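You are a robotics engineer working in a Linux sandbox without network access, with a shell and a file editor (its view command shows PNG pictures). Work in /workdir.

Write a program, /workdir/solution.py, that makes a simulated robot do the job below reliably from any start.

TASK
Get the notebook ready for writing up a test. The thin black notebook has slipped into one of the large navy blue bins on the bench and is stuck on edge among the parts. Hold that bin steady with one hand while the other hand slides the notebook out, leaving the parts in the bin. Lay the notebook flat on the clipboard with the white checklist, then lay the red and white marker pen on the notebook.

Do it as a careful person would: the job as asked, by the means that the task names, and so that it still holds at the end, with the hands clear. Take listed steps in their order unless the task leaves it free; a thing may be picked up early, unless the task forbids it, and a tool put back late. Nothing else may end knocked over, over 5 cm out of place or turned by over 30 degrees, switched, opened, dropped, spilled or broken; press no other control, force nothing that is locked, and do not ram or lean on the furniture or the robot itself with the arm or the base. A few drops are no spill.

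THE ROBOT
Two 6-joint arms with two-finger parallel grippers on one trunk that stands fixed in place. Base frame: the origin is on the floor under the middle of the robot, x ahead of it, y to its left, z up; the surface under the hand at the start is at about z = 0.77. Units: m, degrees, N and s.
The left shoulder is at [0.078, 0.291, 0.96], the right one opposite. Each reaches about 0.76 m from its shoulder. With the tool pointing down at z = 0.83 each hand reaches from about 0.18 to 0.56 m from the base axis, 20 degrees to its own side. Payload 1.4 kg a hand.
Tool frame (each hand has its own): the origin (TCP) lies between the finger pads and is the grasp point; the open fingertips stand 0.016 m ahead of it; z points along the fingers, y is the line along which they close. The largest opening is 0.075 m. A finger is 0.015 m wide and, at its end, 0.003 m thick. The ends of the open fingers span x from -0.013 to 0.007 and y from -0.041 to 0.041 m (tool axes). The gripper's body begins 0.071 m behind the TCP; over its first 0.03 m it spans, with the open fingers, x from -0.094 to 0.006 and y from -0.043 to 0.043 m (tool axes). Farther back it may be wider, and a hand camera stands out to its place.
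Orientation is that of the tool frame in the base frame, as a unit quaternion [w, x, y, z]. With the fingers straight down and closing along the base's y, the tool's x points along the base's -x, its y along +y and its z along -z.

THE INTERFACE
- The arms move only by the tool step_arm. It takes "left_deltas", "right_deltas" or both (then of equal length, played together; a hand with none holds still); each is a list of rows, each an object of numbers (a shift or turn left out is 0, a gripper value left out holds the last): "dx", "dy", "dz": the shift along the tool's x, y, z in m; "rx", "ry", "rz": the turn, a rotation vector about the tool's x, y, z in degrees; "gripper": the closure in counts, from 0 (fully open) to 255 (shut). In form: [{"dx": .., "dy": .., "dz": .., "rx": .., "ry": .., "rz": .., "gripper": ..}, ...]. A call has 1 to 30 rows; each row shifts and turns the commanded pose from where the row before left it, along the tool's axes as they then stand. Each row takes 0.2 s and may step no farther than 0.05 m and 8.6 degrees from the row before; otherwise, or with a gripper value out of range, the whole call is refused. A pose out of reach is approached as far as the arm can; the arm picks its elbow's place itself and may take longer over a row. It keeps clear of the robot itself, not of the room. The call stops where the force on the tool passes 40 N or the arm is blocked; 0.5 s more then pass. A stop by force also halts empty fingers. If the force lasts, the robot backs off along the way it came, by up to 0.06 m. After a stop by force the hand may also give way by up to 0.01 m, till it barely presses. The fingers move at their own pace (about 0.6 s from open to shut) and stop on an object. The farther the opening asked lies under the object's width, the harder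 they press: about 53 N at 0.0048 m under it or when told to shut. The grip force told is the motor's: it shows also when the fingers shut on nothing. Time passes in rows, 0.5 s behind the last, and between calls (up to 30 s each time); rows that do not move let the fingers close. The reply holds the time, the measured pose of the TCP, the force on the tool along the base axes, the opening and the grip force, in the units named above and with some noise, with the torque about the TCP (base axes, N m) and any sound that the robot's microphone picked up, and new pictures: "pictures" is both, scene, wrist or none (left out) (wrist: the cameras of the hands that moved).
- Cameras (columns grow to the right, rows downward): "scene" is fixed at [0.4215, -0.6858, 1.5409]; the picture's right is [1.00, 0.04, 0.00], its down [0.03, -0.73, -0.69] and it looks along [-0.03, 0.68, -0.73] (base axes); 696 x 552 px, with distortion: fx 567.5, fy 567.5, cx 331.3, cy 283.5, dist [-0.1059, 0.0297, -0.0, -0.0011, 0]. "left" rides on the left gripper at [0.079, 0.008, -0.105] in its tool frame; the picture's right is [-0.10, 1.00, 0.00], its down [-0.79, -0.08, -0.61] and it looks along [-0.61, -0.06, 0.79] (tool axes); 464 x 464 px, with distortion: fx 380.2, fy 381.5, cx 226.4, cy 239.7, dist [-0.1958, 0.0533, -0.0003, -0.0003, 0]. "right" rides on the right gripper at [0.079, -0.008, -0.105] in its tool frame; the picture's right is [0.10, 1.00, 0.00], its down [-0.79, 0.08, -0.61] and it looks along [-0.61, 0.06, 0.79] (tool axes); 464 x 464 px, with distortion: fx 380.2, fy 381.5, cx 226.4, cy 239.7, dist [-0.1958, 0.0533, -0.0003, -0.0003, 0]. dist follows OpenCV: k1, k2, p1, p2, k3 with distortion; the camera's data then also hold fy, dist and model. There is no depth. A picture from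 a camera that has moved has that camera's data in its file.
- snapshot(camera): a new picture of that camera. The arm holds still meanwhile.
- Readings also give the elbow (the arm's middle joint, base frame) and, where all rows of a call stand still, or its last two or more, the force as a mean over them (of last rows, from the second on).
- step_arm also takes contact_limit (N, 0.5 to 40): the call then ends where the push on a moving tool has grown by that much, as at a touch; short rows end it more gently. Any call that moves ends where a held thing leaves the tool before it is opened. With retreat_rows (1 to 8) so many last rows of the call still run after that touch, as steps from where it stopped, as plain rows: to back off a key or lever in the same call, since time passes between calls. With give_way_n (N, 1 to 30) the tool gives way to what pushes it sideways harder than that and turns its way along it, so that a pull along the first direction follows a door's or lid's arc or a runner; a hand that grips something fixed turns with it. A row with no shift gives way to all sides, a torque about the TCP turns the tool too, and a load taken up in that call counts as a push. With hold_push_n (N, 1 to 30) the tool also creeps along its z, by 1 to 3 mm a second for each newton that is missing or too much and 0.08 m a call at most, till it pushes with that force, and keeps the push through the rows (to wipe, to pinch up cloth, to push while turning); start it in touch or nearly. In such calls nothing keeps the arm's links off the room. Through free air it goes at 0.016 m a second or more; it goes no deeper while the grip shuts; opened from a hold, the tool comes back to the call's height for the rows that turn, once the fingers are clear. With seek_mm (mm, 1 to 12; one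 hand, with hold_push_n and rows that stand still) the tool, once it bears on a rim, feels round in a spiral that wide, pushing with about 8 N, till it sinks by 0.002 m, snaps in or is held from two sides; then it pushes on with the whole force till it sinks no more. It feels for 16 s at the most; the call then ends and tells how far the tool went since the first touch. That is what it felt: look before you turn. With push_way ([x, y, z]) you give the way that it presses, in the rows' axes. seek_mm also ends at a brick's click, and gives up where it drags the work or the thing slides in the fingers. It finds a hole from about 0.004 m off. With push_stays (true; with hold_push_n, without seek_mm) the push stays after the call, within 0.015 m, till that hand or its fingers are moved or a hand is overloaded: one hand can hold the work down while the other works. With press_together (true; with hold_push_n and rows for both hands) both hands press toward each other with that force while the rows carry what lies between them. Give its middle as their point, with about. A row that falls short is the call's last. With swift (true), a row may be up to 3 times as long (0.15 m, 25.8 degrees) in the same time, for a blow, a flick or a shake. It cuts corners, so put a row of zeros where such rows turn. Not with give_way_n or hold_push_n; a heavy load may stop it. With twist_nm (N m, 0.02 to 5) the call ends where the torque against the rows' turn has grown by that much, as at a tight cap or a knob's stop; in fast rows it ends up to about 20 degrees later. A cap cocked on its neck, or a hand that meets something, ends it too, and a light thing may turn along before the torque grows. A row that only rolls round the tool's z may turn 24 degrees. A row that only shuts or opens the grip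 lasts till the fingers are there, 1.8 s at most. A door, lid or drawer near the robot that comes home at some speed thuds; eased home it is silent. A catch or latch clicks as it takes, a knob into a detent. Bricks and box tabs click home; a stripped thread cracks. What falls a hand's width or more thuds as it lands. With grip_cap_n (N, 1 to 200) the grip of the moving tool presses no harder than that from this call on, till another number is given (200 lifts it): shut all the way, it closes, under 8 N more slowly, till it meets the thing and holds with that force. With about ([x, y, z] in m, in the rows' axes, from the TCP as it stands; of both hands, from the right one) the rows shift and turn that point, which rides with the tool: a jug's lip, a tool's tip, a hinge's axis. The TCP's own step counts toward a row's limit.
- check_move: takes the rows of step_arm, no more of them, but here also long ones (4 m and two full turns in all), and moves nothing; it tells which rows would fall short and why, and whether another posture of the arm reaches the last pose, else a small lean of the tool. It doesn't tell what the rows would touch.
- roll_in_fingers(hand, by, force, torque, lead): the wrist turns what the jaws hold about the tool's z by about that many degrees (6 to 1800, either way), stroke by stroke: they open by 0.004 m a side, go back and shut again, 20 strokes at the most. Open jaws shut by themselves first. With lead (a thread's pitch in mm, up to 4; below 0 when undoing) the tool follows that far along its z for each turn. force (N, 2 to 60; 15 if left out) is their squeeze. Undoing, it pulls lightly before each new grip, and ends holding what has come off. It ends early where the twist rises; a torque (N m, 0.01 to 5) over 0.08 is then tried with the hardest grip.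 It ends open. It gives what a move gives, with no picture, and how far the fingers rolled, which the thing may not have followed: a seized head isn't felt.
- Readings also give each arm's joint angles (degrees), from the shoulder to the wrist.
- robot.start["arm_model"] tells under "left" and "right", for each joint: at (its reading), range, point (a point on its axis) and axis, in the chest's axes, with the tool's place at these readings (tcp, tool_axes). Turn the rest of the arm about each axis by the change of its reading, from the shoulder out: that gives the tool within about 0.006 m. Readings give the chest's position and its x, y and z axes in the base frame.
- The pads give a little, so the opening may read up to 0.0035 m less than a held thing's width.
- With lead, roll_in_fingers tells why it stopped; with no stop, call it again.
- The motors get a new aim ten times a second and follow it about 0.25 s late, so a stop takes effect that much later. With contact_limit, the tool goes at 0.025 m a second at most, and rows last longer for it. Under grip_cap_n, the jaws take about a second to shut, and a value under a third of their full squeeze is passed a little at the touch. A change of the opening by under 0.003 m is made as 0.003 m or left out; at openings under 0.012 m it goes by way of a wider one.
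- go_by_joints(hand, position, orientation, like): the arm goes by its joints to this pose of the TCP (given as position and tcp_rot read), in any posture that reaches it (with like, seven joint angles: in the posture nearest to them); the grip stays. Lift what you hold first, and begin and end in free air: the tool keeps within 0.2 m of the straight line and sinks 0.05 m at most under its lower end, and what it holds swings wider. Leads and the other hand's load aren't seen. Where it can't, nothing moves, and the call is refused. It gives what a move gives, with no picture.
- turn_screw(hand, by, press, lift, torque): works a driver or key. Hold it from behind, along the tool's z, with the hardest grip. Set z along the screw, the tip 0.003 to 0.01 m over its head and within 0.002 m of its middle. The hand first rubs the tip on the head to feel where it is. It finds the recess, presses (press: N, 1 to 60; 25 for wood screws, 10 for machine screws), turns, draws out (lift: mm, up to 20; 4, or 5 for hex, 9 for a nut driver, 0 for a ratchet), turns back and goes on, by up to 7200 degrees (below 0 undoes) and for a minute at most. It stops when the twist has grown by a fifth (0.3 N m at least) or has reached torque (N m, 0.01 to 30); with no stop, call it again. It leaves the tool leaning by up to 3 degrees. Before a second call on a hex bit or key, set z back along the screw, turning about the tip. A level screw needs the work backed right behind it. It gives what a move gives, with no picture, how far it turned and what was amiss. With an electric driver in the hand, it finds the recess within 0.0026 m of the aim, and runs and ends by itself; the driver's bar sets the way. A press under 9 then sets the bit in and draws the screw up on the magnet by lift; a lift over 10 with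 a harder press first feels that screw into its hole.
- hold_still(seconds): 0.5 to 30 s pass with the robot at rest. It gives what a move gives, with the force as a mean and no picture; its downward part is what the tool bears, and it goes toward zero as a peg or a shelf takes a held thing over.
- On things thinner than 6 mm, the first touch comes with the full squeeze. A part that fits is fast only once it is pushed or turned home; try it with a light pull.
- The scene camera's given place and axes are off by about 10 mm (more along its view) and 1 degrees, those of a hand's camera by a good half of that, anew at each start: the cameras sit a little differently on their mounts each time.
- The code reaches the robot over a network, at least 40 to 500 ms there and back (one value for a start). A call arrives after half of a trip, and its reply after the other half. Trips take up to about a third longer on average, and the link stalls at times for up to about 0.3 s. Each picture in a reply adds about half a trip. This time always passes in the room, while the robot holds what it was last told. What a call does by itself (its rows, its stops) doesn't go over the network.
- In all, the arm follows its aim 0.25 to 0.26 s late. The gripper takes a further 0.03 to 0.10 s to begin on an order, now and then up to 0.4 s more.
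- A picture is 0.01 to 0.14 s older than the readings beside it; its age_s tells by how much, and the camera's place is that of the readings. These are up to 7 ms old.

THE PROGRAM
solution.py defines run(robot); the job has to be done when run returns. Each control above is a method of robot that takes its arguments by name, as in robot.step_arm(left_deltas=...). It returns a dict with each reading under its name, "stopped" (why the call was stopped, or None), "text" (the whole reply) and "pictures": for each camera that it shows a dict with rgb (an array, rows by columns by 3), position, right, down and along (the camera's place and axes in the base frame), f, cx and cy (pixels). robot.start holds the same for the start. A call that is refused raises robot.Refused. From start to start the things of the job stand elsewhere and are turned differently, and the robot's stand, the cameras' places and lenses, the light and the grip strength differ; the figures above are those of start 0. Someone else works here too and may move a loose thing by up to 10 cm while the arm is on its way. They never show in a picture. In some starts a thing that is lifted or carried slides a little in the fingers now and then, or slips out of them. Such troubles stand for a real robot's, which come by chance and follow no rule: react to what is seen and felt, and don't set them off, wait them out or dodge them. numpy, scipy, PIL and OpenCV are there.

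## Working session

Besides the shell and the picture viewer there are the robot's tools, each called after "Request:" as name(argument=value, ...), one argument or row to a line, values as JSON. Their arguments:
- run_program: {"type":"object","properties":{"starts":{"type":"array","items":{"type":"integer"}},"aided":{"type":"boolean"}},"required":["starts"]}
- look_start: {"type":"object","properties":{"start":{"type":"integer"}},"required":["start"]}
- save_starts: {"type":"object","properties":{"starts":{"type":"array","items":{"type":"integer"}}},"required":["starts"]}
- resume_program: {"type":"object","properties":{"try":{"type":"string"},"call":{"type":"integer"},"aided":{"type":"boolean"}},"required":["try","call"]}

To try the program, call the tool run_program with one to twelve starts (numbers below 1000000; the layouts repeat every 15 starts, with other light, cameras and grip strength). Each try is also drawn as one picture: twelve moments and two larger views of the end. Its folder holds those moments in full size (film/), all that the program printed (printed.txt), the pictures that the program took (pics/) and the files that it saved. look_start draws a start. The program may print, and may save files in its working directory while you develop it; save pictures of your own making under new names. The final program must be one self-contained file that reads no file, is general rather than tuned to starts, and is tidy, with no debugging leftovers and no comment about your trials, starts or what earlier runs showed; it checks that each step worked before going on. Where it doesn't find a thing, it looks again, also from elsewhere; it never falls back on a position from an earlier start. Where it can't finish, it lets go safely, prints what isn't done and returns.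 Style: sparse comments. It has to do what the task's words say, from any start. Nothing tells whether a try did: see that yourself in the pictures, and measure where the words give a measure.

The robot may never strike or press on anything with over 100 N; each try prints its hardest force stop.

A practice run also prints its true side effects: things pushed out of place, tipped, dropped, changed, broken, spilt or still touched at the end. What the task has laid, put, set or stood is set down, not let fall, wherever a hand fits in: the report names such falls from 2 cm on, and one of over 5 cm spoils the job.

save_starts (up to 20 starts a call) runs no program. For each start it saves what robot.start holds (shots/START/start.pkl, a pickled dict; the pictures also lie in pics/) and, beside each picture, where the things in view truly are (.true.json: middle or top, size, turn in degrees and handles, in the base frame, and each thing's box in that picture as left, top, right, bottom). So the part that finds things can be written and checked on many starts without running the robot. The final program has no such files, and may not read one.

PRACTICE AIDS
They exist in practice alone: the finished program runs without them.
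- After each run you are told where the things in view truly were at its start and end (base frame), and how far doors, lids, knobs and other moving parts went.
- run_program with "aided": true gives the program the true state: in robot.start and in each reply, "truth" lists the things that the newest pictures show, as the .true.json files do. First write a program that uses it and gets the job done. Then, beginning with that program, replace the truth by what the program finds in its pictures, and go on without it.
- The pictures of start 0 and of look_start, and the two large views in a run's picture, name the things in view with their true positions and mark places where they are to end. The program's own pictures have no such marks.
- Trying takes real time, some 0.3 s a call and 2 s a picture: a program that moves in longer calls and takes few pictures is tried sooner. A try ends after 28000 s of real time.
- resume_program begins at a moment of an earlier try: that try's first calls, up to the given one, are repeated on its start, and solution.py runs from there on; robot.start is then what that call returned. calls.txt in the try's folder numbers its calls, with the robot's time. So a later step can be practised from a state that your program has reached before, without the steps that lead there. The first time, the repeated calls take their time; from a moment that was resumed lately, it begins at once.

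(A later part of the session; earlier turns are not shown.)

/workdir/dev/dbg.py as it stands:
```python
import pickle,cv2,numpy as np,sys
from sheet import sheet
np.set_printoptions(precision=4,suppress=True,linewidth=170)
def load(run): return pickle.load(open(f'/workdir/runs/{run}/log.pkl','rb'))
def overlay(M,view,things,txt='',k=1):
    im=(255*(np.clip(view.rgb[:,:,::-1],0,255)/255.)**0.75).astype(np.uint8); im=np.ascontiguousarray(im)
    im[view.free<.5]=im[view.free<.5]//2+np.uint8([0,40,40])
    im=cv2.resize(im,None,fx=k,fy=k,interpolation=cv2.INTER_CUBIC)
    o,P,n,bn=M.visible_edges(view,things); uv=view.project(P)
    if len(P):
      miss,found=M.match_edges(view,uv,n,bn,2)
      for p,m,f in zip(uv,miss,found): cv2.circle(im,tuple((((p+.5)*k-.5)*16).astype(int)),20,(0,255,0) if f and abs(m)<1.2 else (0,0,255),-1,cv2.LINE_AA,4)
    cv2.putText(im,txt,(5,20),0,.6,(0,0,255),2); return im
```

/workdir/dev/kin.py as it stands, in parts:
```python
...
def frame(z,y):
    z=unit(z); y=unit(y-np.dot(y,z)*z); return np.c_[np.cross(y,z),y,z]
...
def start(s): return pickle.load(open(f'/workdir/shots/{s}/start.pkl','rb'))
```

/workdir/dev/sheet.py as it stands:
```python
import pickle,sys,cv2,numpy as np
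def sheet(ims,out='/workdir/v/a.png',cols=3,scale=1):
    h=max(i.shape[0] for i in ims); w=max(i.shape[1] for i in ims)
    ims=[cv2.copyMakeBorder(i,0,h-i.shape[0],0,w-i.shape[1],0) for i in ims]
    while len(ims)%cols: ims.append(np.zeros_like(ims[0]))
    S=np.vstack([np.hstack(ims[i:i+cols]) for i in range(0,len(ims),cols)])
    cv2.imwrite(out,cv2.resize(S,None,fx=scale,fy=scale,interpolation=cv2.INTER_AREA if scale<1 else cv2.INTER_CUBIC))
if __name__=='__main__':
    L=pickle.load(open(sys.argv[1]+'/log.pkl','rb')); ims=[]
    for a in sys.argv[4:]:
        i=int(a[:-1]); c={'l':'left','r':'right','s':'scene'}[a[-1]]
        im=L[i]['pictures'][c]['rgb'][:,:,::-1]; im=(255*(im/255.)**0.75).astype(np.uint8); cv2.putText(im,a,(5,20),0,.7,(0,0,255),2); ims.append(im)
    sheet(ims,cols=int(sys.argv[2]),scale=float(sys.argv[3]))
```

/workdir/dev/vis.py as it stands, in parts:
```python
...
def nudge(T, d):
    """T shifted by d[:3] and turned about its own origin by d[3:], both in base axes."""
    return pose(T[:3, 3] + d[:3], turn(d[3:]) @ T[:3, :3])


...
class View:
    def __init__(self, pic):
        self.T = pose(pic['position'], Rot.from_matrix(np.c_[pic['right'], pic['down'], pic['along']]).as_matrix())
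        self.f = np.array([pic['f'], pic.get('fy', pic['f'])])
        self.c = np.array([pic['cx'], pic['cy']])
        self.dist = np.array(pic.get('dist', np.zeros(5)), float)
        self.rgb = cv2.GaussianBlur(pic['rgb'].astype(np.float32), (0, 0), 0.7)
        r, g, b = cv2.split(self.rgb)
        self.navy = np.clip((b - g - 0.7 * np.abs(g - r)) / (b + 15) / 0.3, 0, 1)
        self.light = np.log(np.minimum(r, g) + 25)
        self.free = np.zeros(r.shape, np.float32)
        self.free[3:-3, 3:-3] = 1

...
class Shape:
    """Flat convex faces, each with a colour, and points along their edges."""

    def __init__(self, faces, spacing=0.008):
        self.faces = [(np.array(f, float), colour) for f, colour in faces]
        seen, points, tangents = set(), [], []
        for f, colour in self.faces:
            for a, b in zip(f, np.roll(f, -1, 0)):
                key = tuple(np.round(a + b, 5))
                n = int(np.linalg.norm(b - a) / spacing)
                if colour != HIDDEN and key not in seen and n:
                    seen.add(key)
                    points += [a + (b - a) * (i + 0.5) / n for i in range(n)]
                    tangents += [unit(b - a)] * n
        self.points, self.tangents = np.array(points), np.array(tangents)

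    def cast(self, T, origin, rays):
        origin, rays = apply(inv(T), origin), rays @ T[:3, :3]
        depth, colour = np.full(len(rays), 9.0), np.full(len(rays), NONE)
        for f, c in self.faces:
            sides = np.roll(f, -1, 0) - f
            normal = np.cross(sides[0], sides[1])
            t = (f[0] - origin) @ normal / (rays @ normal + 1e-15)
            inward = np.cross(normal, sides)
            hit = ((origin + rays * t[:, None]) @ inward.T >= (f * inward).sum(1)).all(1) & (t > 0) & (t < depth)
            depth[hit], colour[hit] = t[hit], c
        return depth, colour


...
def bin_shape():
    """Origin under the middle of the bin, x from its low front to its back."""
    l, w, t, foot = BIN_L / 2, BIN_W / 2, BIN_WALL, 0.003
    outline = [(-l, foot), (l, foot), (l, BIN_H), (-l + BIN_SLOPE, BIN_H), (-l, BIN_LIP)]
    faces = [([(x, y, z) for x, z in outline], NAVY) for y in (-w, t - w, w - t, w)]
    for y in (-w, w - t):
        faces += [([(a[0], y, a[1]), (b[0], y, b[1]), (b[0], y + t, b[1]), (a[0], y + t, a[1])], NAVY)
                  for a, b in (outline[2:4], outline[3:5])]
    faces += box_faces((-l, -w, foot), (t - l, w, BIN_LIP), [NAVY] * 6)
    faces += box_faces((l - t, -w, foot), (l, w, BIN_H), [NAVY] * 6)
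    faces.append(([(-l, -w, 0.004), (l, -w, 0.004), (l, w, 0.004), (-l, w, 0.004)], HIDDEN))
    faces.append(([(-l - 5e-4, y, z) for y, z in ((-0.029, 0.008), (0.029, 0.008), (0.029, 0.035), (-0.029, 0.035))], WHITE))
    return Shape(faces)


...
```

```bash
mkdir -p /workdir/src; cd /workdir; cat > src/a_base.py <<'E'
"""Slides the notebook out of its bin while the other hand holds the bin, lays it on the clipboard and the marker on it.

The bins serve as landmarks: each picture is fitted to their edges, which tells where the camera, and so the hand, truly is.
"""
import copy
import itertools

import cv2
import numpy as np
from scipy.spatial import cKDTree
from scipy.spatial.transform import Rotation

TABLE = 0.77
PAPER = TABLE + 0.0035
BIN_L, BIN_W, BIN_H, BIN_LIP, BIN_SLOPE, BIN_WALL = 0.2, 0.115, 0.1, 0.044, 0.038, 0.003
PART_H = 0.079
BOOK = np.array([0.098, 0.148, 0.011])
MARKER_L, MARKER_R = 0.135, 0.009
OPEN, TIP = 0.075, 0.016
UP = np.array([0.0, 0.0, 1.0])
DEG = np.pi / 180
NONE, NAVY, WHITE, BLACK, UNKNOWN = range(5)


class Trouble(Exception):
    """A step did not work."""


# ---------------------------------------------------------------- geometry

def unit(v):
    v = np.asarray(v, float)
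    return v / np.linalg.norm(v, axis=-1, keepdims=True)


def turn(v):
    return Rotation.from_rotvec(v).as_matrix()


def rotvec(R):
    return Rotation.from_matrix(R).as_rotvec()


def pose(p=(0, 0, 0), R=np.eye(3)):
    T = np.eye(4)
    T[:3, :3], T[:3, 3] = R, p
    return T


def inv(T):
    return pose(-T[:3, :3].T @ T[:3, 3], T[:3, :3].T)


def apply(T, P):
    return np.asarray(P, float) @ T[:3, :3].T + T[:3, 3]


def shifted(T, d):
    return pose(T[:3, 3] + d, T[:3, :3])


def nudge(T, d):
    """T shifted by d[:3] and turned about its own origin by d[3:], both in base axes."""
    return pose(T[:3, 3] + d[:3], turn(d[3:]) @ T[:3, :3])


def offset(T, T0):
    return np.r_[T[:3, 3] - T0[:3, 3], rotvec(T[:3, :3] @ T0[:3, :3].T)]


def lever(r):
    """Maps a nudge at one point to the same nudge at a point r away."""
    return np.block([[np.eye(3), np.cross(np.eye(3), -r)], [np.zeros((3, 3)), np.eye(3)]])


def spread(shift, angle):
    return np.diag(np.r_[np.broadcast_to(shift, 3), np.broadcast_to(angle, 3) * DEG] ** 2)


def direction(heading, pitch=0.0):
    return np.array([np.cos(heading) * np.cos(pitch), np.sin(heading) * np.cos(pitch), -np.sin(pitch)])


def heading_of(v):
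    return np.arctan2(v[1], v[0])


def tool_pose(p, z, y):
    z = unit(z)
    y = unit(y - (y @ z) * z)
    return pose(p, np.c_[np.cross(y, z), y, z])


def backed(T, distance):
    return T @ pose((0, 0, -distance))


def flat_pose(x, y, heading, z):
    return pose((x, y, z), turn(heading * UP))


def grid(*axes):
    return np.stack(np.meshgrid(*axes, indexing='ij'), -1).reshape(-1, len(axes))


def box_points(lo, hi, spacing):
    return grid(*[np.linspace(a, b, int(np.ceil((b - a) / spacing)) + 1) for a, b in zip(lo, hi)])


def maximise(score, seeds, sigma, rounds=6, n=500, keep=12):
    """Random search that narrows in on the best seeds."""
    rng = np.random.default_rng(0)
    for k in range(rounds + 1):
        values = np.concatenate([score(seeds[i:i + 1000]) for i in range(0, len(seeds), 1000)])
        order = np.argsort(-values)[:keep]
        best, value = seeds[order], values[order[0]]
        seeds = np.vstack([best, best[rng.integers(len(best), size=n)] + 0.62 ** k * sigma * rng.normal(size=(n, len(sigma)))])
    return best[0], value


# ---------------------------------------------------------------- shapes

class Shape:
    """Flat convex faces, each with a colour, and points along their edges."""

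    def __init__(self, faces, spacing):
        self.faces, seen, points, tangents = [], set(), [], []
        for corners, colour in faces:
            f = np.array(corners, float)
            sides = np.roll(f, -1, 0) - f
            normal = np.cross(sides[0], sides[1])
            inward = np.cross(normal, sides)
            self.faces.append((f[0], normal, inward, (f * inward).sum(1), colour))
            for a, side in zip(f, sides):
                key, n = tuple(np.round(2 * a + side, 5)), int(np.linalg.norm(side) / spacing)
                if colour != UNKNOWN and key not in seen:
                    seen.add(key)
                    points += [a + side * (i + 0.5) / n for i in range(n)]
                    tangents += [unit(side)] * n
        self.points, self.tangents = np.array(points), np.array(tangents)


def box_faces(lo, hi, colour):
    return [([np.roll([end[k], (lo, hi)[i][(k + 1) % 3], (lo, hi)[j][(k + 2) % 3]], k)
              for i, j in ((0, 0), (1, 0), (1, 1), (0, 1))], colour) for k in range(3) for end in (lo, hi)]


def bin_shape():
    """Origin under the middle of the bin, x from its low front to its back."""
    l, w, t, foot = BIN_L / 2, BIN_W / 2, BIN_WALL, 0.003
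    side = [(-l, foot), (l, foot), (l, BIN_H), (BIN_SLOPE - l, BIN_H), (-l, BIN_LIP)]
    faces = [([(x, y, z) for x, z in side], NAVY) for y in (-w, t - w, w - t, w)]
    faces += [([(a[0], y, a[1]), (b[0], y, b[1]), (b[0], y + t, b[1]), (a[0], y + t, a[1])], NAVY)
              for y in (-w, w - t) for a, b in (side[2:4], side[3:5])]
    faces += box_faces((-l, -w, foot), (t - l, w, BIN_LIP), NAVY) + box_faces((l - t, -w, foot), (l, w, BIN_H), NAVY)
    faces.append(([(-l, -w, 0.004), (l, -w, 0.004), (l, w, 0.004), (-l, w, 0.004)], UNKNOWN))
    faces.append(([(-l - 5e-4, y, z) for y, z in ((-0.029, 0.008), (0.029, 0.008), (0.029, 0.035), (-0.029, 0.035))], WHITE))
    return Shape(faces, 0.006)


def book_shape():
    x, y, z = BOOK / 2
    pages = z - 0.0008
    return Shape(box_faces((-x, -y, pages), (x, y, z), BLACK) + box_faces((-x, -y, -z), (x, y, -pages), BLACK)
                 + box_faces((-x, -y, -pages), (x, y, pages), WHITE)[:4], 0.006)


BIN_SHAPE, BOOK_SHAPE = bin_shape(), book_shape()
BOOK_POINTS = box_points(-BOOK / 2, BOOK / 2, 0.015)
# A finger's outline as the hand camera sees it, y counted from its pad.
FINGER = np.array([[-0.0533, 0, -0.05], [-0.016, 0, 0.006], [-0.004, 0, TIP], [0.0037, 0.002, TIP],
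                   [0.006, 0.006, -0.0165], [0.006, 0.018, -0.045]])


def hand_parts(width):
    """Points that fill the two fingers, the body, the wrist and the camera, in the tool frame."""
    sections = zip((TIP, 0.006, -0.005, -0.0165, -0.03, -0.045, -0.06), (0.002, 0.003, 0.0045, 0.006, 0.012, 0.018, 0.022))
    finger = np.vstack([box_points((min(-0.004, 0.85 * z - 0.02 * (z < TIP)), 0, z), (0.006, thick, z), 0.008)
                        for z, thick in sections]) + [0, width / 2, 0]
    return [finger, finger * [1, -1, 1], box_points((-0.094, -0.05, -0.1), (0.006, 0.05, -0.068), 0.02),
            box_points((-0.08, -0.033, -0.22), (-0.012, 0.033, -0.1), 0.025),
            box_points((-0.012, -0.014, -0.14), (0.112, 0.014, -0.108), 0.02)]


class Thing:
    """A shape at pose T; cov is how far it may be from there."""

    def __init__(self, shape, T, cov):
        self.shape, self.T, self.cov = shape, T, cov


def cast(things, origin, rays):
    """Depth and colour of what each ray meets first."""
    depth, colour = np.full(len(rays), 9.0), np.full(len(rays), NONE)
    for thing in things:
        o, d = apply(inv(thing.T), origin), rays @ thing.T[:3, :3]
        for corner, normal, inward, bounds, c in thing.shape.faces:
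            t = (corner - o) @ normal / (d @ normal + 1e-15)
            hit = ((o + d * t[:, None]) @ inward.T >= bounds).all(1) & (t > 0) & (t < depth)
            depth[hit], colour[hit] = t[hit], c
    return depth, colour


def bin_clearance(T, P, contents=True):
    """Rough distance of points from a bin's walls and from the space that its parts may fill."""
    x, y, z = np.moveaxis(apply(inv(T), P), -1, 0)
    rise = unit([BIN_H - BIN_LIP, BIN_SLOPE])
    outside = np.maximum(np.abs(x) - BIN_L / 2, np.abs(y) - BIN_W / 2)
    hull = np.max([outside, z - BIN_H, rise[1] * (z - BIN_LIP) - rise[0] * (x + BIN_L / 2)], 0)
    walls = np.maximum(hull, -outside - BIN_WALL)
    return np.minimum(walls, np.maximum(outside + 0.015, z - PART_H)) if contents else walls


def book_clearance(T, P):
    return (np.abs(apply(inv(T), P)) - BOOK / 2).max(-1)


# ---------------------------------------------------------------- pictures

def sample(image, uv):
    shape = uv.shape[:-1]
    flat = np.clip(uv.reshape(-1, 2), -5, 5000).astype(np.float32)
    flat = np.vstack([flat, np.zeros((1024 - len(flat) % 1024, 2), np.float32)]).reshape(-1, 1024, 2)
    out = cv2.remap(image, flat, None, cv2.INTER_LINEAR)
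    return out.reshape(-1, *image.shape[2:])[:int(np.prod(shape))].reshape(*shape, *image.shape[2:])


class View:
    """A picture with its camera's pose T, the doubt about it, and the pixels that the robot leaves free."""

    def __init__(self, pic):
        self.T = pose(pic['position'], turn(rotvec(np.c_[pic['right'], pic['down'], pic['along']])))
        self.cov = spread(0.012, 1.2)
        self.f = np.array([pic['f'], pic.get('fy', pic['f'])])
        self.c = np.array([pic['cx'], pic['cy']])
        self.dist = np.array(pic.get('dist', np.zeros(5)), float)
        self.rgb = cv2.GaussianBlur(pic['rgb'].astype(np.float32), (0, 0), 0.7)
        r, g, b = cv2.split(self.rgb)
        self.navy = np.clip((b - g - 0.7 * np.abs(g - r)) / (b + 15) / 0.3, 0, 1)
        self.red = np.clip((r - np.maximum(g, b) - np.abs(g - b)) / (r + 15) / 0.5, 0, 1)
        self.light = np.log(np.minimum(r, g) + 25)
        self.free = np.zeros(r.shape, np.float32)
        self.free[3:-3, 3:-3] = 1

    def pixel(self, Q):
        z = np.maximum(Q[..., 2], 1e-3)
        x, y = np.clip(Q[..., 0] / z, -1.2, 1.2), np.clip(Q[..., 1] / z, -1.2, 1.2)
        k1, k2, p1, p2, k3 = self.dist
        r2 = x * x + y * y
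        k = 1 + r2 * (k1 + r2 * (k2 + r2 * k3))
        return self.c + self.f * np.stack([x * k + 2 * p1 * x * y + p2 * (r2 + 2 * x * x),
                                           y * k + 2 * p2 * x * y + p1 * (r2 + 2 * y * y)], -1)

    def project(self, P):
        return self.pixel(apply(inv(self.T), P))

    def rays(self, uv):
        uv = np.asarray(uv, float)
        q = np.concatenate([(uv - self.c) / self.f, np.ones_like(uv[..., :1])], -1)
        for _ in range(12):
            q[..., :2] += (uv - self.pixel(q)) / self.f
        return unit(q) @ self.T[:3, :3].T

    def on_level(self, uv, z):
        d = self.rays(uv)
        return self.T[:3, 3] + d * (z - self.T[2, 3]) / np.minimum(d[..., 2:], -1e-3)

    def sees(self, P):
        return sample(self.free, self.project(P)) > 0.99

    def block(self, P, margin):
        Q = apply(inv(self.T), P)
        Q = Q[(Q[:, 2] > 0.02) & (np.abs(Q[:, :2]).max(1) < 1.2 * Q[:, 2])]
        if len(Q):
            hull = cv2.convexHull(self.pixel(Q).astype(np.int32))
            cv2.fillConvexPoly(self.free, hull, 0)
            cv2.polylines(self.free, [hull], True, 0, 2 * margin)

    def normals(self, P, tangents):
        return unit(self.project(P + 1e-3 * tangents) - self.project(P) + 1e-9)[:, ::-1] * [1, -1]

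    def slopes(self, P, normals):
        """Pixels along the normals for each metre that the points move."""
        uv = self.project(P)
        return np.stack([((self.project(P + 1e-5 * e) - uv) * normals).sum(1) / 1e-5 for e in np.eye(3)], 1)

    def match(self, P, normals, by_navy, reach):
        """How far along each normal the picture's edge lies, and whether there is one."""
        steps = np.arange(-reach - 1.5, reach + 1.6, 0.5)
        at = self.project(P)[:, None] + steps[:, None] * normals[:, None]
        profile = np.where(by_navy[:, None], sample(self.navy, at), sample(self.light, at))
        free = sample(self.free, at) > 0.99
        rise = (profile[:, 4:] - profile[:, :-4]) * (free[:, 4:] & free[:, :-4])
        steps, i = steps[2:-2], np.arange(len(P))
        k = (np.minimum(rise, 0.5 + 0.1 * rise) * np.exp(-0.5 * (steps / reach) ** 2)).argmax(1)
        for _ in range(4):
            k = np.clip(k, 1, len(steps) - 2)
            a, b, c = rise[i, k - 1], rise[i, k], rise[i, k + 1]
            peak, k = steps[k], k + np.argmax([a, b, c], 0) - 1
        return peak + np.clip(0.25 * (a - c) / (a - 2 * b + c - 1e-9), -0.5, 0.5), (b > 0.15) & (b >= a) & (b >= c)


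def visible_edges(view, things):
    """Edge points that part two colours: owner, point, pixel normal toward navy or light, and which of the two."""
    owner = np.concatenate([np.full(len(t.shape.points), i) for i, t in enumerate(things)])
    P = np.vstack([apply(t.T, t.shape.points) for t in things])
    D = np.vstack([t.shape.tangents @ t.T[:3, :3].T for t in things])
    keep = view.sees(P) & (np.linalg.norm(np.cross(unit(P - view.T[:3, 3]), D), axis=1) > 0.3)
    owner, P, normals = owner[keep], P[keep], view.normals(P[keep], D[keep])
    uv = view.project(P)
    depth, colour = cast(things, view.T[:3, 3], view.rays(np.vstack([uv + 0.2 * normals, uv - 0.2 * normals])))
    a, b = colour.reshape(2, -1)
    by_navy = (a == NAVY) | (b == NAVY)
    keep = (a != b) & (a != UNKNOWN) & (b != UNKNOWN) & (by_navy | (a == BLACK) | (b == BLACK))
    keep &= np.abs(depth.reshape(2, -1).min(0) - np.linalg.norm(P - view.T[:3, 3], axis=1)) < 0.004
    normals = normals * np.where(np.where(by_navy, a == NAVY, b == BLACK), 1, -1)[:, None]
    return owner[keep], P[keep], normals[keep], by_navy[keep]


def robust_step(J, miss, found, reach, info, pull):
    d = np.zeros(J.shape[1])
    for _ in range(5):
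        w = found / (1 + ((miss - J @ d) / (0.3 * reach)) ** 2) / 2.0 ** 2
        H = J.T @ (J * w[:, None]) + info
        d = np.linalg.solve(H, J.T @ (w * miss) - info @ pull)
    return d, H


def adjust(views, things, reaches=(8, 6, 4, 3, 2, 2), priors=None):
    """Fits cameras and things together to the pictures' edges; gives the cameras' remaining doubt."""
    nodes = views + things
    priors = priors or [n.T for n in nodes]
    info = np.zeros((6 * len(nodes), 6 * len(nodes)))
    for i, n in enumerate(nodes):
        info[6 * i:6 * i + 6, 6 * i:6 * i + 6] = np.linalg.inv(n.cov)
    centres = lambda owner: np.array([t.T[:3, 3] for t in things])[owner]
    for reach in reaches:
        rows = []
        for i, view in enumerate(views):
            owner, P, normals, by_navy = visible_edges(view, things)
            slope = view.slopes(P, normals)
            J = np.zeros((len(P), len(nodes), 6))
            J[:, i] = -np.hstack([slope, np.cross(P - view.T[:3, 3], slope)])
            J[np.arange(len(P)), len(views) + owner] = np.hstack([slope, np.cross(P - centres(owner), slope)])
            rows.append((J.reshape(len(P), len(info)), *view.match(P, normals, by_navy, reach)))
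        pull = np.concatenate([offset(n.T, T0) for n, T0 in zip(nodes, priors)])
        d, H = robust_step(*map(np.concatenate, zip(*rows)), reach, info, pull)
        for n, step in zip(nodes, d.reshape(-1, 6)):
            n.T = nudge(n.T, step)
    cov = np.linalg.inv(H)
    return [cov[6 * i:6 * i + 6, 6 * i:6 * i + 6] for i in range(len(views))]


def agreement(view, things, only=None):
    """The share of the expected edge points that the picture shows, and their number."""
    owner, P, normals, by_navy = visible_edges(view, things)
    miss, found = view.match(P, normals, by_navy, 3)
    good = (found & (np.abs(miss) < 2))[slice(None) if only is None else owner == things.index(only)]
    return good.sum() / max(len(good), 1), len(good)


def align(view, things):
    """Moves the camera, within its doubt, until the things' edges roughly fall on the picture's."""
    _, P, normals, by_navy = visible_edges(view, things)
    pick = np.linspace(0, len(P) - 1, min(len(P), 250)).astype(int)
    weight = np.hstack([normals * by_navy[:, None], normals * ~by_navy[:, None]])[pick]
    fields = []
    for image in (view.navy, view.light):
        g = np.dstack(np.gradient(cv2.GaussianBlur(image, (0, 0), 1.5))[::-1])
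        fields.append(cv2.GaussianBlur(g / (np.linalg.norm(g, axis=2, keepdims=True) + 0.03) * view.free[..., None], (0, 0), 2.5))
    fields, root = np.dstack(fields).astype(np.float32), np.linalg.cholesky(view.cov)

    def score(x):
        d = x @ root.T
        Q = (P[pick] - view.T[:3, 3] - d[:, None, :3]) @ (turn(d[:, 3:]) @ view.T[:3, :3])
        return (sample(fields, view.pixel(Q)) * weight).sum(2).mean(1) - 0.002 * (x ** 2).sum(1)

    seeds = np.vstack([np.zeros(6), 1.3 * np.random.default_rng(0).normal(size=(3000, 6))])
    view.T = nudge(view.T, root @ maximise(score, seeds, np.full(6, 0.6))[0])


def fit_mount(view, mount, brightest):
    """The camera's place on the hand, from the outline of the open fingers; None if they do not stand out."""
    outline = [((a + (b - a) * (i + 0.5) / n + [0, OPEN / 2, 0]) * [1, side, 1], unit(b - a) * [side, 1, side])
               for a, b, n in zip(FINGER, FINGER[1:], (14, 6, 3, 10, 10)) for side in (1, -1) for i in range(n)]
    P, D = map(np.array, zip(*outline))
    view = copy.copy(view)
    view.T, view.light, view.free = mount, brightest / 100, np.ones_like(brightest)
    for reach in (45, 30, 20, 12, 6, 4, 2):
        normals = view.normals(P, D)
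        slope = view.slopes(P, normals)
        miss, found = view.match(P, normals, np.zeros(len(P), bool), reach)
        J = -np.hstack([slope, np.cross(P - view.T[:3, 3], slope)])
        view.T = nudge(view.T, robust_step(J, miss, found, reach, np.linalg.inv(spread(0.005, 0.4)), offset(view.T, mount))[0])
    return view.T if np.mean(found & (np.abs(miss) < 1.5)) > 0.55 else None


E
cat > src/b_find.py <<'E'
# ---------------------------------------------------------------- finding things

class Plan:
    """The bench seen from straight above, at height z."""
    CORNER, CELL, SIZE = np.array([0.1, -0.6]), 0.0015, (800, 560)

    def __init__(self, view, z):
        cells = np.dstack(np.meshgrid(*map(np.arange, self.SIZE[::-1])))
        self.view, self.uv = view, view.project(np.dstack([self.place(cells), np.full(self.SIZE, z)]))
        self.free = (self.of(view.free) > 0.99).astype(np.float32)

    def of(self, image):
        return sample(image, self.uv)

    def place(self, cells):
        return self.CORNER + self.CELL * np.asarray(cells)

    def under(self, image, poses, points):
        """Values of the image under the points of a pattern, for each of many poses (x, y, heading)."""
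        z = (poses[:, 0] + 1j * poses[:, 1])[:, None] + np.exp(1j * poses[:, 2:3]) * (points[:, 0] + 1j * points[:, 1])
        return sample(image, (np.dstack([z.real, z.imag]) - self.CORNER) / self.CELL)

    def seeds(self, mask, anchor, n):
        """Random poses that put the pattern's anchor point on the mask."""
        rng = np.random.default_rng(0)
        cells = np.argwhere(mask)[:, ::-1]
        heading = rng.uniform(-np.pi, np.pi, n)
        arm = np.exp(1j * heading) * complex(*anchor)
        return np.c_[self.place(cells[rng.integers(len(cells), size=n)]) - np.c_[arm.real, arm.imag], heading]


def disc(size):
    return cv2.getStructuringElement(cv2.MORPH_ELLIPSE, (size, size))


def find_row(view):
    """Middle, direction away from the robot, and length of the row of navy bins."""
    plan = Plan(view, TABLE + 0.06)
    mask = cv2.morphologyEx((plan.of(view.navy) * plan.free > 0.9).astype(np.uint8), cv2.MORPH_OPEN, disc(5))
    n, labels, stats, _ = cv2.connectedComponentsWithStats(cv2.morphologyEx(mask, cv2.MORPH_CLOSE, disc(25)))
    if n < 2 or stats[1:, 4].max() * plan.CELL ** 2 < 0.01:
        return None
    points = plan.place(np.argwhere(labels == 1 + stats[1:, 4].argmax())[:, ::-1])
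    middle, size, angle = cv2.minAreaRect(points.astype(np.float32))
    away = direction(angle * DEG + (np.pi / 2 if size[0] > size[1] else 0))
    return np.r_[middle, TABLE], away * np.sign(away[:2] @ middle), max(size)


def find_bins(view):
    """Poses of the navy bins whose white front label is wholly in view."""
    n, labels, stats, _ = cv2.connectedComponentsWithStats((view.navy < 0.4).astype(np.uint8), connectivity=4)
    found = []
    for k in np.flatnonzero((stats[:, 4] > 120) & (stats[:, 4] < 15000)):
        mask = (labels == k).astype(np.uint8)
        ring = cv2.dilate(mask, disc(5)) > mask
        contour = max(cv2.findContours(mask, cv2.RETR_EXTERNAL, cv2.CHAIN_APPROX_NONE)[0], key=len)
        if view.free[ring].min() < 1 or cv2.contourArea(contour) < 0.85 * cv2.contourArea(cv2.convexHull(contour)):
            continue
        outline = view.on_level(contour[:, 0], TABLE + 0.0215)
        middle, size, angle = cv2.minAreaRect(outline[:, :2].astype(np.float32))
        away = direction(angle * DEG + (np.pi / 2 if size[0] > size[1] else 0))
        away *= np.sign(away[:2] @ (middle - view.T[:2, 3]))
        if 0.045 < max(size) < 0.085 and min(size) < 0.05 and np.median(view.light[mask > 0] - np.median(view.light[ring])) > 0.2:
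            found.append(flat_pose(*(middle + away[:2] * BIN_L / 2), heading_of(away), TABLE))
    return found


def book_evidence(view, R, centre, hidden):
    """How well white page edges and a dark cover fit the picture, for many poses of the notebook."""
    def look(local):
        P = centre[:, None] + local @ np.swapaxes(R, 1, 2)
        uv = view.project(P)
        seen = (sample(view.free, uv) > 0.99) & (np.linalg.norm(P - view.T[:3, 3], axis=2) < sample(hidden, uv / 4) + 0.01)
        return sample(view.light, uv), sample(view.navy, uv), seen

    eye = np.einsum('nij,ni->nj', R, view.T[:3, 3] - centre)
    total = np.zeros(len(R))
    for axis, side in itertools.product((0, 1), (1, -1)):
        line = np.zeros((round(BOOK[1 - axis] / 0.009), 3))
        line[:, axis], line[:, 1 - axis] = side * BOOK[axis] / 2, np.linspace(-0.47, 0.47, len(line)) * BOOK[1 - axis]
        (light, navy, seen), (above, *_), (below, *_) = (look(line + [0, 0, z]) for z in (0, 0.0075, -0.0075))
        ridge = np.clip(light - above, -0.3, 0.6) + np.clip(light - below, -0.3, 0.6) - 0.4 - 1.5 * navy
        total += (ridge * seen).sum(1) * np.clip(4 * (side * eye[:, axis] - BOOK[axis] / 2) / np.linalg.norm(eye, axis=1), 0, 1)
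    light, navy, seen = look(box_points(-BOOK * [0.44, 0.46, 0], BOOK * [0.44, 0.46, 0], 0.022))
    dark = np.clip((np.percentile(view.light, 90) - light - 0.5) / 0.3, -1, 1)
    return total + ((0.25 * dark - navy) * seen).sum(1) * np.abs(unit(eye)[:, 2])


def find_book_in(box, views, bins):
    """The likeliest pose of a notebook that stands on this bin's floor, and the evidence for it."""
    hidden = []
    for view in views:
        h, w = view.free.shape
        depth, colour = cast(bins, view.T[:3, 3], view.rays(4 * grid(np.arange(h // 4), np.arange(w // 4))[:, ::-1]))
        hidden.append(depth.reshape(h // 4, w // 4).astype(np.float32))
    corners = grid(*np.c_[-BOOK, BOOK] / 2)

    def place(x):
        R = turn(x[:, 2:3] * UP) @ turn(x[:, 3:4] * [0, 1, 0]) @ turn(x[:, 4:5] * [1, 0, 0]) @ turn(-np.pi / 2 * UP)
        reach = corners @ np.swapaxes(R, 1, 2)
        centre = np.c_[x[:, :2], x[:, 5] + 0.004 - reach[..., 2].min(1)]
        return R, centre, centre[:, None] + reach

    def poking(x):
        P = place(x)[2]
        return np.maximum(np.abs(P[..., :2]) - [BIN_L / 2, BIN_W / 2], 0).sum(2).clip(0, np.maximum(
            np.where(P[..., 0] < -BIN_L / 2, BIN_LIP, BIN_H) - P[..., 2], 0)).max(1) + np.abs(x[:, 5] - 0.008).clip(0.008) - 0.008

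    def score(x):
        R, centre, _ = place(x)
        return sum(book_evidence(v, box.T[:3, :3] @ R, apply(box.T, centre), h) for v, h in zip(views, hidden)) - 1000 * poking(x)

    seeds = np.random.default_rng(0).uniform([-0.06, -0.05, -0.25, -1.2, -1.57, 0], [0.04, 0.05, 0.25, 1.2, 1.57, 0.012], (30000, 6))
    x, value = maximise(score, seeds[poking(seeds) < 0.004][:5000], np.array([0.012, 0.006, 0.08, 0.12, 0.12, 0.004]), 7, 700, 20)
    R, centre, _ = place(x[None])
    return box.T @ pose(centre[0], R[0]), value / len(views)


def find_flat_book(view):
    """Pose of a black notebook that lies on something light, or None."""
    plan = Plan(view, PAPER + BOOK[2])
    light, white = plan.of(view.light), np.percentile(view.light, 90)
    dark = np.clip((white - light - 0.7) / 0.25, -1, 1)
    plain = 1 - np.maximum(plan.of(view.navy), plan.of(view.red))
    maps = np.dstack([np.minimum(dark, 2 * plain - 1) * (1 - plan.of(view.red)), dark * plain, np.ones_like(dark)]) * plan.free[..., None]
    half = BOOK[:2] / 2
    inside = box_points(0.005 - half, half - 0.005, 0.008)
    inside = inside[(np.abs(inside) > half - 0.016).any(1)]
    around = box_points(-0.008 - half, half + 0.008, 0.007)
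    around = around[(np.abs(around) > half + 0.002).any(1)]
    core = cv2.erode((maps[..., 0] > 0.5).astype(np.uint8), disc(15))
    if not core.any():
        return None
    maps = cv2.GaussianBlur(maps.astype(np.float32), (0, 0), 1.5)
    score = lambda x: np.minimum(plan.under(maps, x, inside)[..., 0].mean(1), 1) - plan.under(maps, x, around)[..., 1].mean(1)
    x, value = maximise(score, plan.seeds(core, (0, 0), 8000), np.array([0.012, 0.012, 0.2]))
    return flat_pose(*x, PAPER + BOOK[2] / 2) if value > 1.05 else None


def find_clipboard(view):
    """Pose of the clipboard (y toward its clip) from the checklist's print and the clip, or None."""
    plan = Plan(view, PAPER)
    light, white = plan.of(view.light), np.percentile(view.light, 90)
    ground = cv2.morphologyEx(light, cv2.MORPH_CLOSE, disc(7))
    paper = cv2.erode(((ground > white - 0.55) * plan.free * (plan.of(view.red) < 0.5)).astype(np.uint8), disc(5))
    ink = np.clip((ground - light - 0.03) / 0.08, 0, 1) * paper
    solid = np.clip((white - light - 0.3) / 0.3, 0, 1) * plan.free * (1 - np.maximum(plan.of(view.navy), plan.of(view.red)))
    rows = 0.074 - 0.01555 * np.arange(14)
    text = np.vstack([grid([-0.085, -0.079, -0.067, -0.06, -0.053, -0.046, -0.039], rows), box_points((-0.084, 0.099), (0.002, 0.105), 0.006)])
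    gaps = np.vstack([grid([-0.082, -0.067, -0.056, -0.045], np.r_[rows + 0.0078, rows[-1] - 0.0078, rows[-1] - 0.016]),
                      grid([-0.094, 0.015, 0.04, 0.07], rows), grid(np.arange(-0.08, 0.01, 0.012), [0.089])])
    clip = box_points((-0.042, 0.125), (0.042, 0.145), 0.01)
    if ink.sum() < 150:
        return None

    def scorer(blur):
        maps = cv2.GaussianBlur(np.dstack([ink, solid]).astype(np.float32), (0, 0), blur)
        return lambda x: (plan.under(maps, x, text) @ [1, -0.2]).mean(1) - (plan.under(maps, x, gaps) @ [0.8, 0.3]).mean(1) \
            + 0.12 * plan.under(maps, x, clip)[..., 1].mean(1)

    rough = maximise(scorer(2.5), plan.seeds(ink > 0.5, (-0.055, 0), 8000), np.array([0.012, 0.012, 0.12]))[0]
    shifts = np.arange(-6, 7)[:, None] * 0.01555 / 2 * np.r_[-np.sin(rough[2]), np.cos(rough[2]), 0]
    seeds = (rough + shifts[:, None] + np.random.default_rng(0).normal(size=(1, 150, 3)) * [0.003, 0.003, 0.04]).reshape(-1, 3)
    x, value = maximise(scorer(0.8), seeds, np.array([0.002, 0.002, 0.02]), 4)
    return (flat_pose(*x, PAPER) if value > 0.25 else None), value


def find_marker(view, z):
    """Pose of the marker (x toward its cap) if its axis lies at height z, or None."""
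    plan = Plan(view, z)
    red = plan.of(view.red) * plan.free
    pale = np.clip((plan.of(view.light) - np.percentile(view.light, 90) + 0.9) / 0.3, 0, 1) * plan.free
    end = MARKER_L / 2
    cap, tail = box_points((end - 0.044, -0.005), (end - 0.003, 0.005), 0.004), box_points((0.002 - end, -0.004), (0.008 - end, 0.004), 0.003)
    barrel = box_points((0.018 - end, -0.003), (end - 0.056, 0.003), 0.006)
    around = box_points((-end - 0.008, -0.016), (end + 0.008, 0.016), 0.004)
    around = around[(np.abs(around) > [end + 0.003, 0.013]).any(1)]
    if (red > 0.7).sum() < 60:
        return None
    maps = cv2.GaussianBlur(np.dstack([red, pale]).astype(np.float32), (0, 0), 1.5)

    def marks(x):
        return [plan.under(maps, x, cap)[..., 0].mean(1), plan.under(maps, x, tail)[..., 0].mean(1),
                (plan.under(maps, x, barrel) @ [-1, 1]).mean(1), -plan.under(maps, x, around)[..., 0].mean(1)]

    x, _ = maximise(lambda x: np.dot([1.5, 1, 0.7, 3], marks(x)), plan.seeds(red > 0.7, (end - 0.024, 0), 6000), np.array([0.005, 0.005, 0.08]))
    return flat_pose(*x, z) if (np.ravel(marks(x[None])) > [0.6, 0.35, 0.45, -0.25]).all() else None


E
cd dev; cat > core.py <<'E'
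import glob
exec(''.join(open(f).read() for f in sorted(glob.glob('/workdir/src/[a-y]_*.py'))))
E
cat > t12.py <<'E'
from dbg import *
from core import *
import json,time
for s in range(15):
    d=pickle.load(open(f'../shots/{s}/start.pkl','rb')); v=View(d['pictures']['scene']); t0=time.time()
    m=[t for t in json.load(open(f'../shots/{s}/pics/000_scene.true.json'))['things'] if t['name']=='marker pen'][0]
    r=find_row(v); k=find_marker(v,.779); c,cv_=find_clipboard(v); c2=find_clipboard(View(d['pictures']['right']))
    f=lambda T,p,a: None if T is None else (((T[:2,3]-p[:2])*1000).round().astype(int).tolist(),round((heading_of(T[:3,0])/DEG-a+180)%360-180))
    print(s,'row',r[0][:2].round(2),round(heading_of(r[1])/DEG),round(r[2],2),'mk',f(k,m['centre'],m['yaw']),'clip',f(c,[.355,-.168],-26),round(cv_,2),c2 and (f(c2[0],[.355,-.168],-26),round(float(c2[1]),2)),'flat',find_flat_book(v) is not None,round(time.time()-t0,1))
E
python3 t12.py
```

```text
0 row [ 0.61 -0.12] -26 0.71 mk ([0, 29], 0) clip ([12, 16], 2) 0.54 (([-2, 25], -1), 0.71) flat False 0.4
1 row [ 0.61 -0.19] -26 0.7 mk ([7, 0], 0) clip ([19, -8], 2) 0.54 (([-13, 16], -4), 0.79) flat True 0.4
2 row [ 0.59 -0.19] -25 0.69 mk ([-19, 0], -1) clip ([-8, -19], 5) 0.31 (([-1, -8], -2), 0.84) flat True 0.4
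3 row [ 0.6  -0.18] -26 0.68 mk ([-9, -3], -1) clip None 0.15 (None, 0.09) flat False 0.5
4 row [ 0.61 -0.22] -25 0.74 mk ([3, -21], -2) clip None 0.17 (([13, 11], 4), 0.82) flat False 0.4
5 row [ 0.62 -0.15] -25 0.69 mk ([1, -18], 0) clip None 0.19 (([-2, -21], 0), 0.71) flat False 0.4
6 row [ 0.6  -0.16] -25 0.68 mk ([-3, 1], 1) clip None 0.14 (([-4, -18], 4), 0.66) flat False 0.4
7 row [ 0.59 -0.21] -26 0.77 mk ([-5, -6], -2) clip ([-9, -16], 2) 0.31 (None, 0.11) flat True 0.4
8 row [ 0.64 -0.15] -26 0.67 mk ([18, -4], 1) clip ([19, -6], 1) 0.7 (([8, 4], 3), 0.57) flat False 0.5
9 row [ 0.62 -0.14] -26 0.69 mk ([1, 7], 1) clip ([-1, 3], 0) 0.79 (([16, 29], -3), 0.73) flat False 0.4
10 row [ 0.61 -0.14] -25 0.71 mk None clip ([2, -2], 1) 0.65 (([2, -26], 3), 0.73) flat False 0.4
11 row [ 0.6  -0.16] -26 0.7 mk ([-6, 5], 1) clip ([1, 11], 1) 0.44 (([3, 24], 1), 0.81) flat False 0.4
12 row [ 0.62 -0.13] -26 0.68 mk ([5, 22], 0) clip ([6, 20], 1) 0.74 (([-11, -23], 1), 0.78) flat False 0.4
13 row [ 0.64 -0.11] -25 0.7 mk ([9, 36], 1) clip ([12, 24], 1) 0.54 (([-1, 16], -5), 0.79) flat False 0.4
14 row [ 0.59 -0.22] -26 0.79 mk ([-17, -27], 0) clip None 0.24 (([-13, -8], -1), 0.68) flat True 0.5
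```

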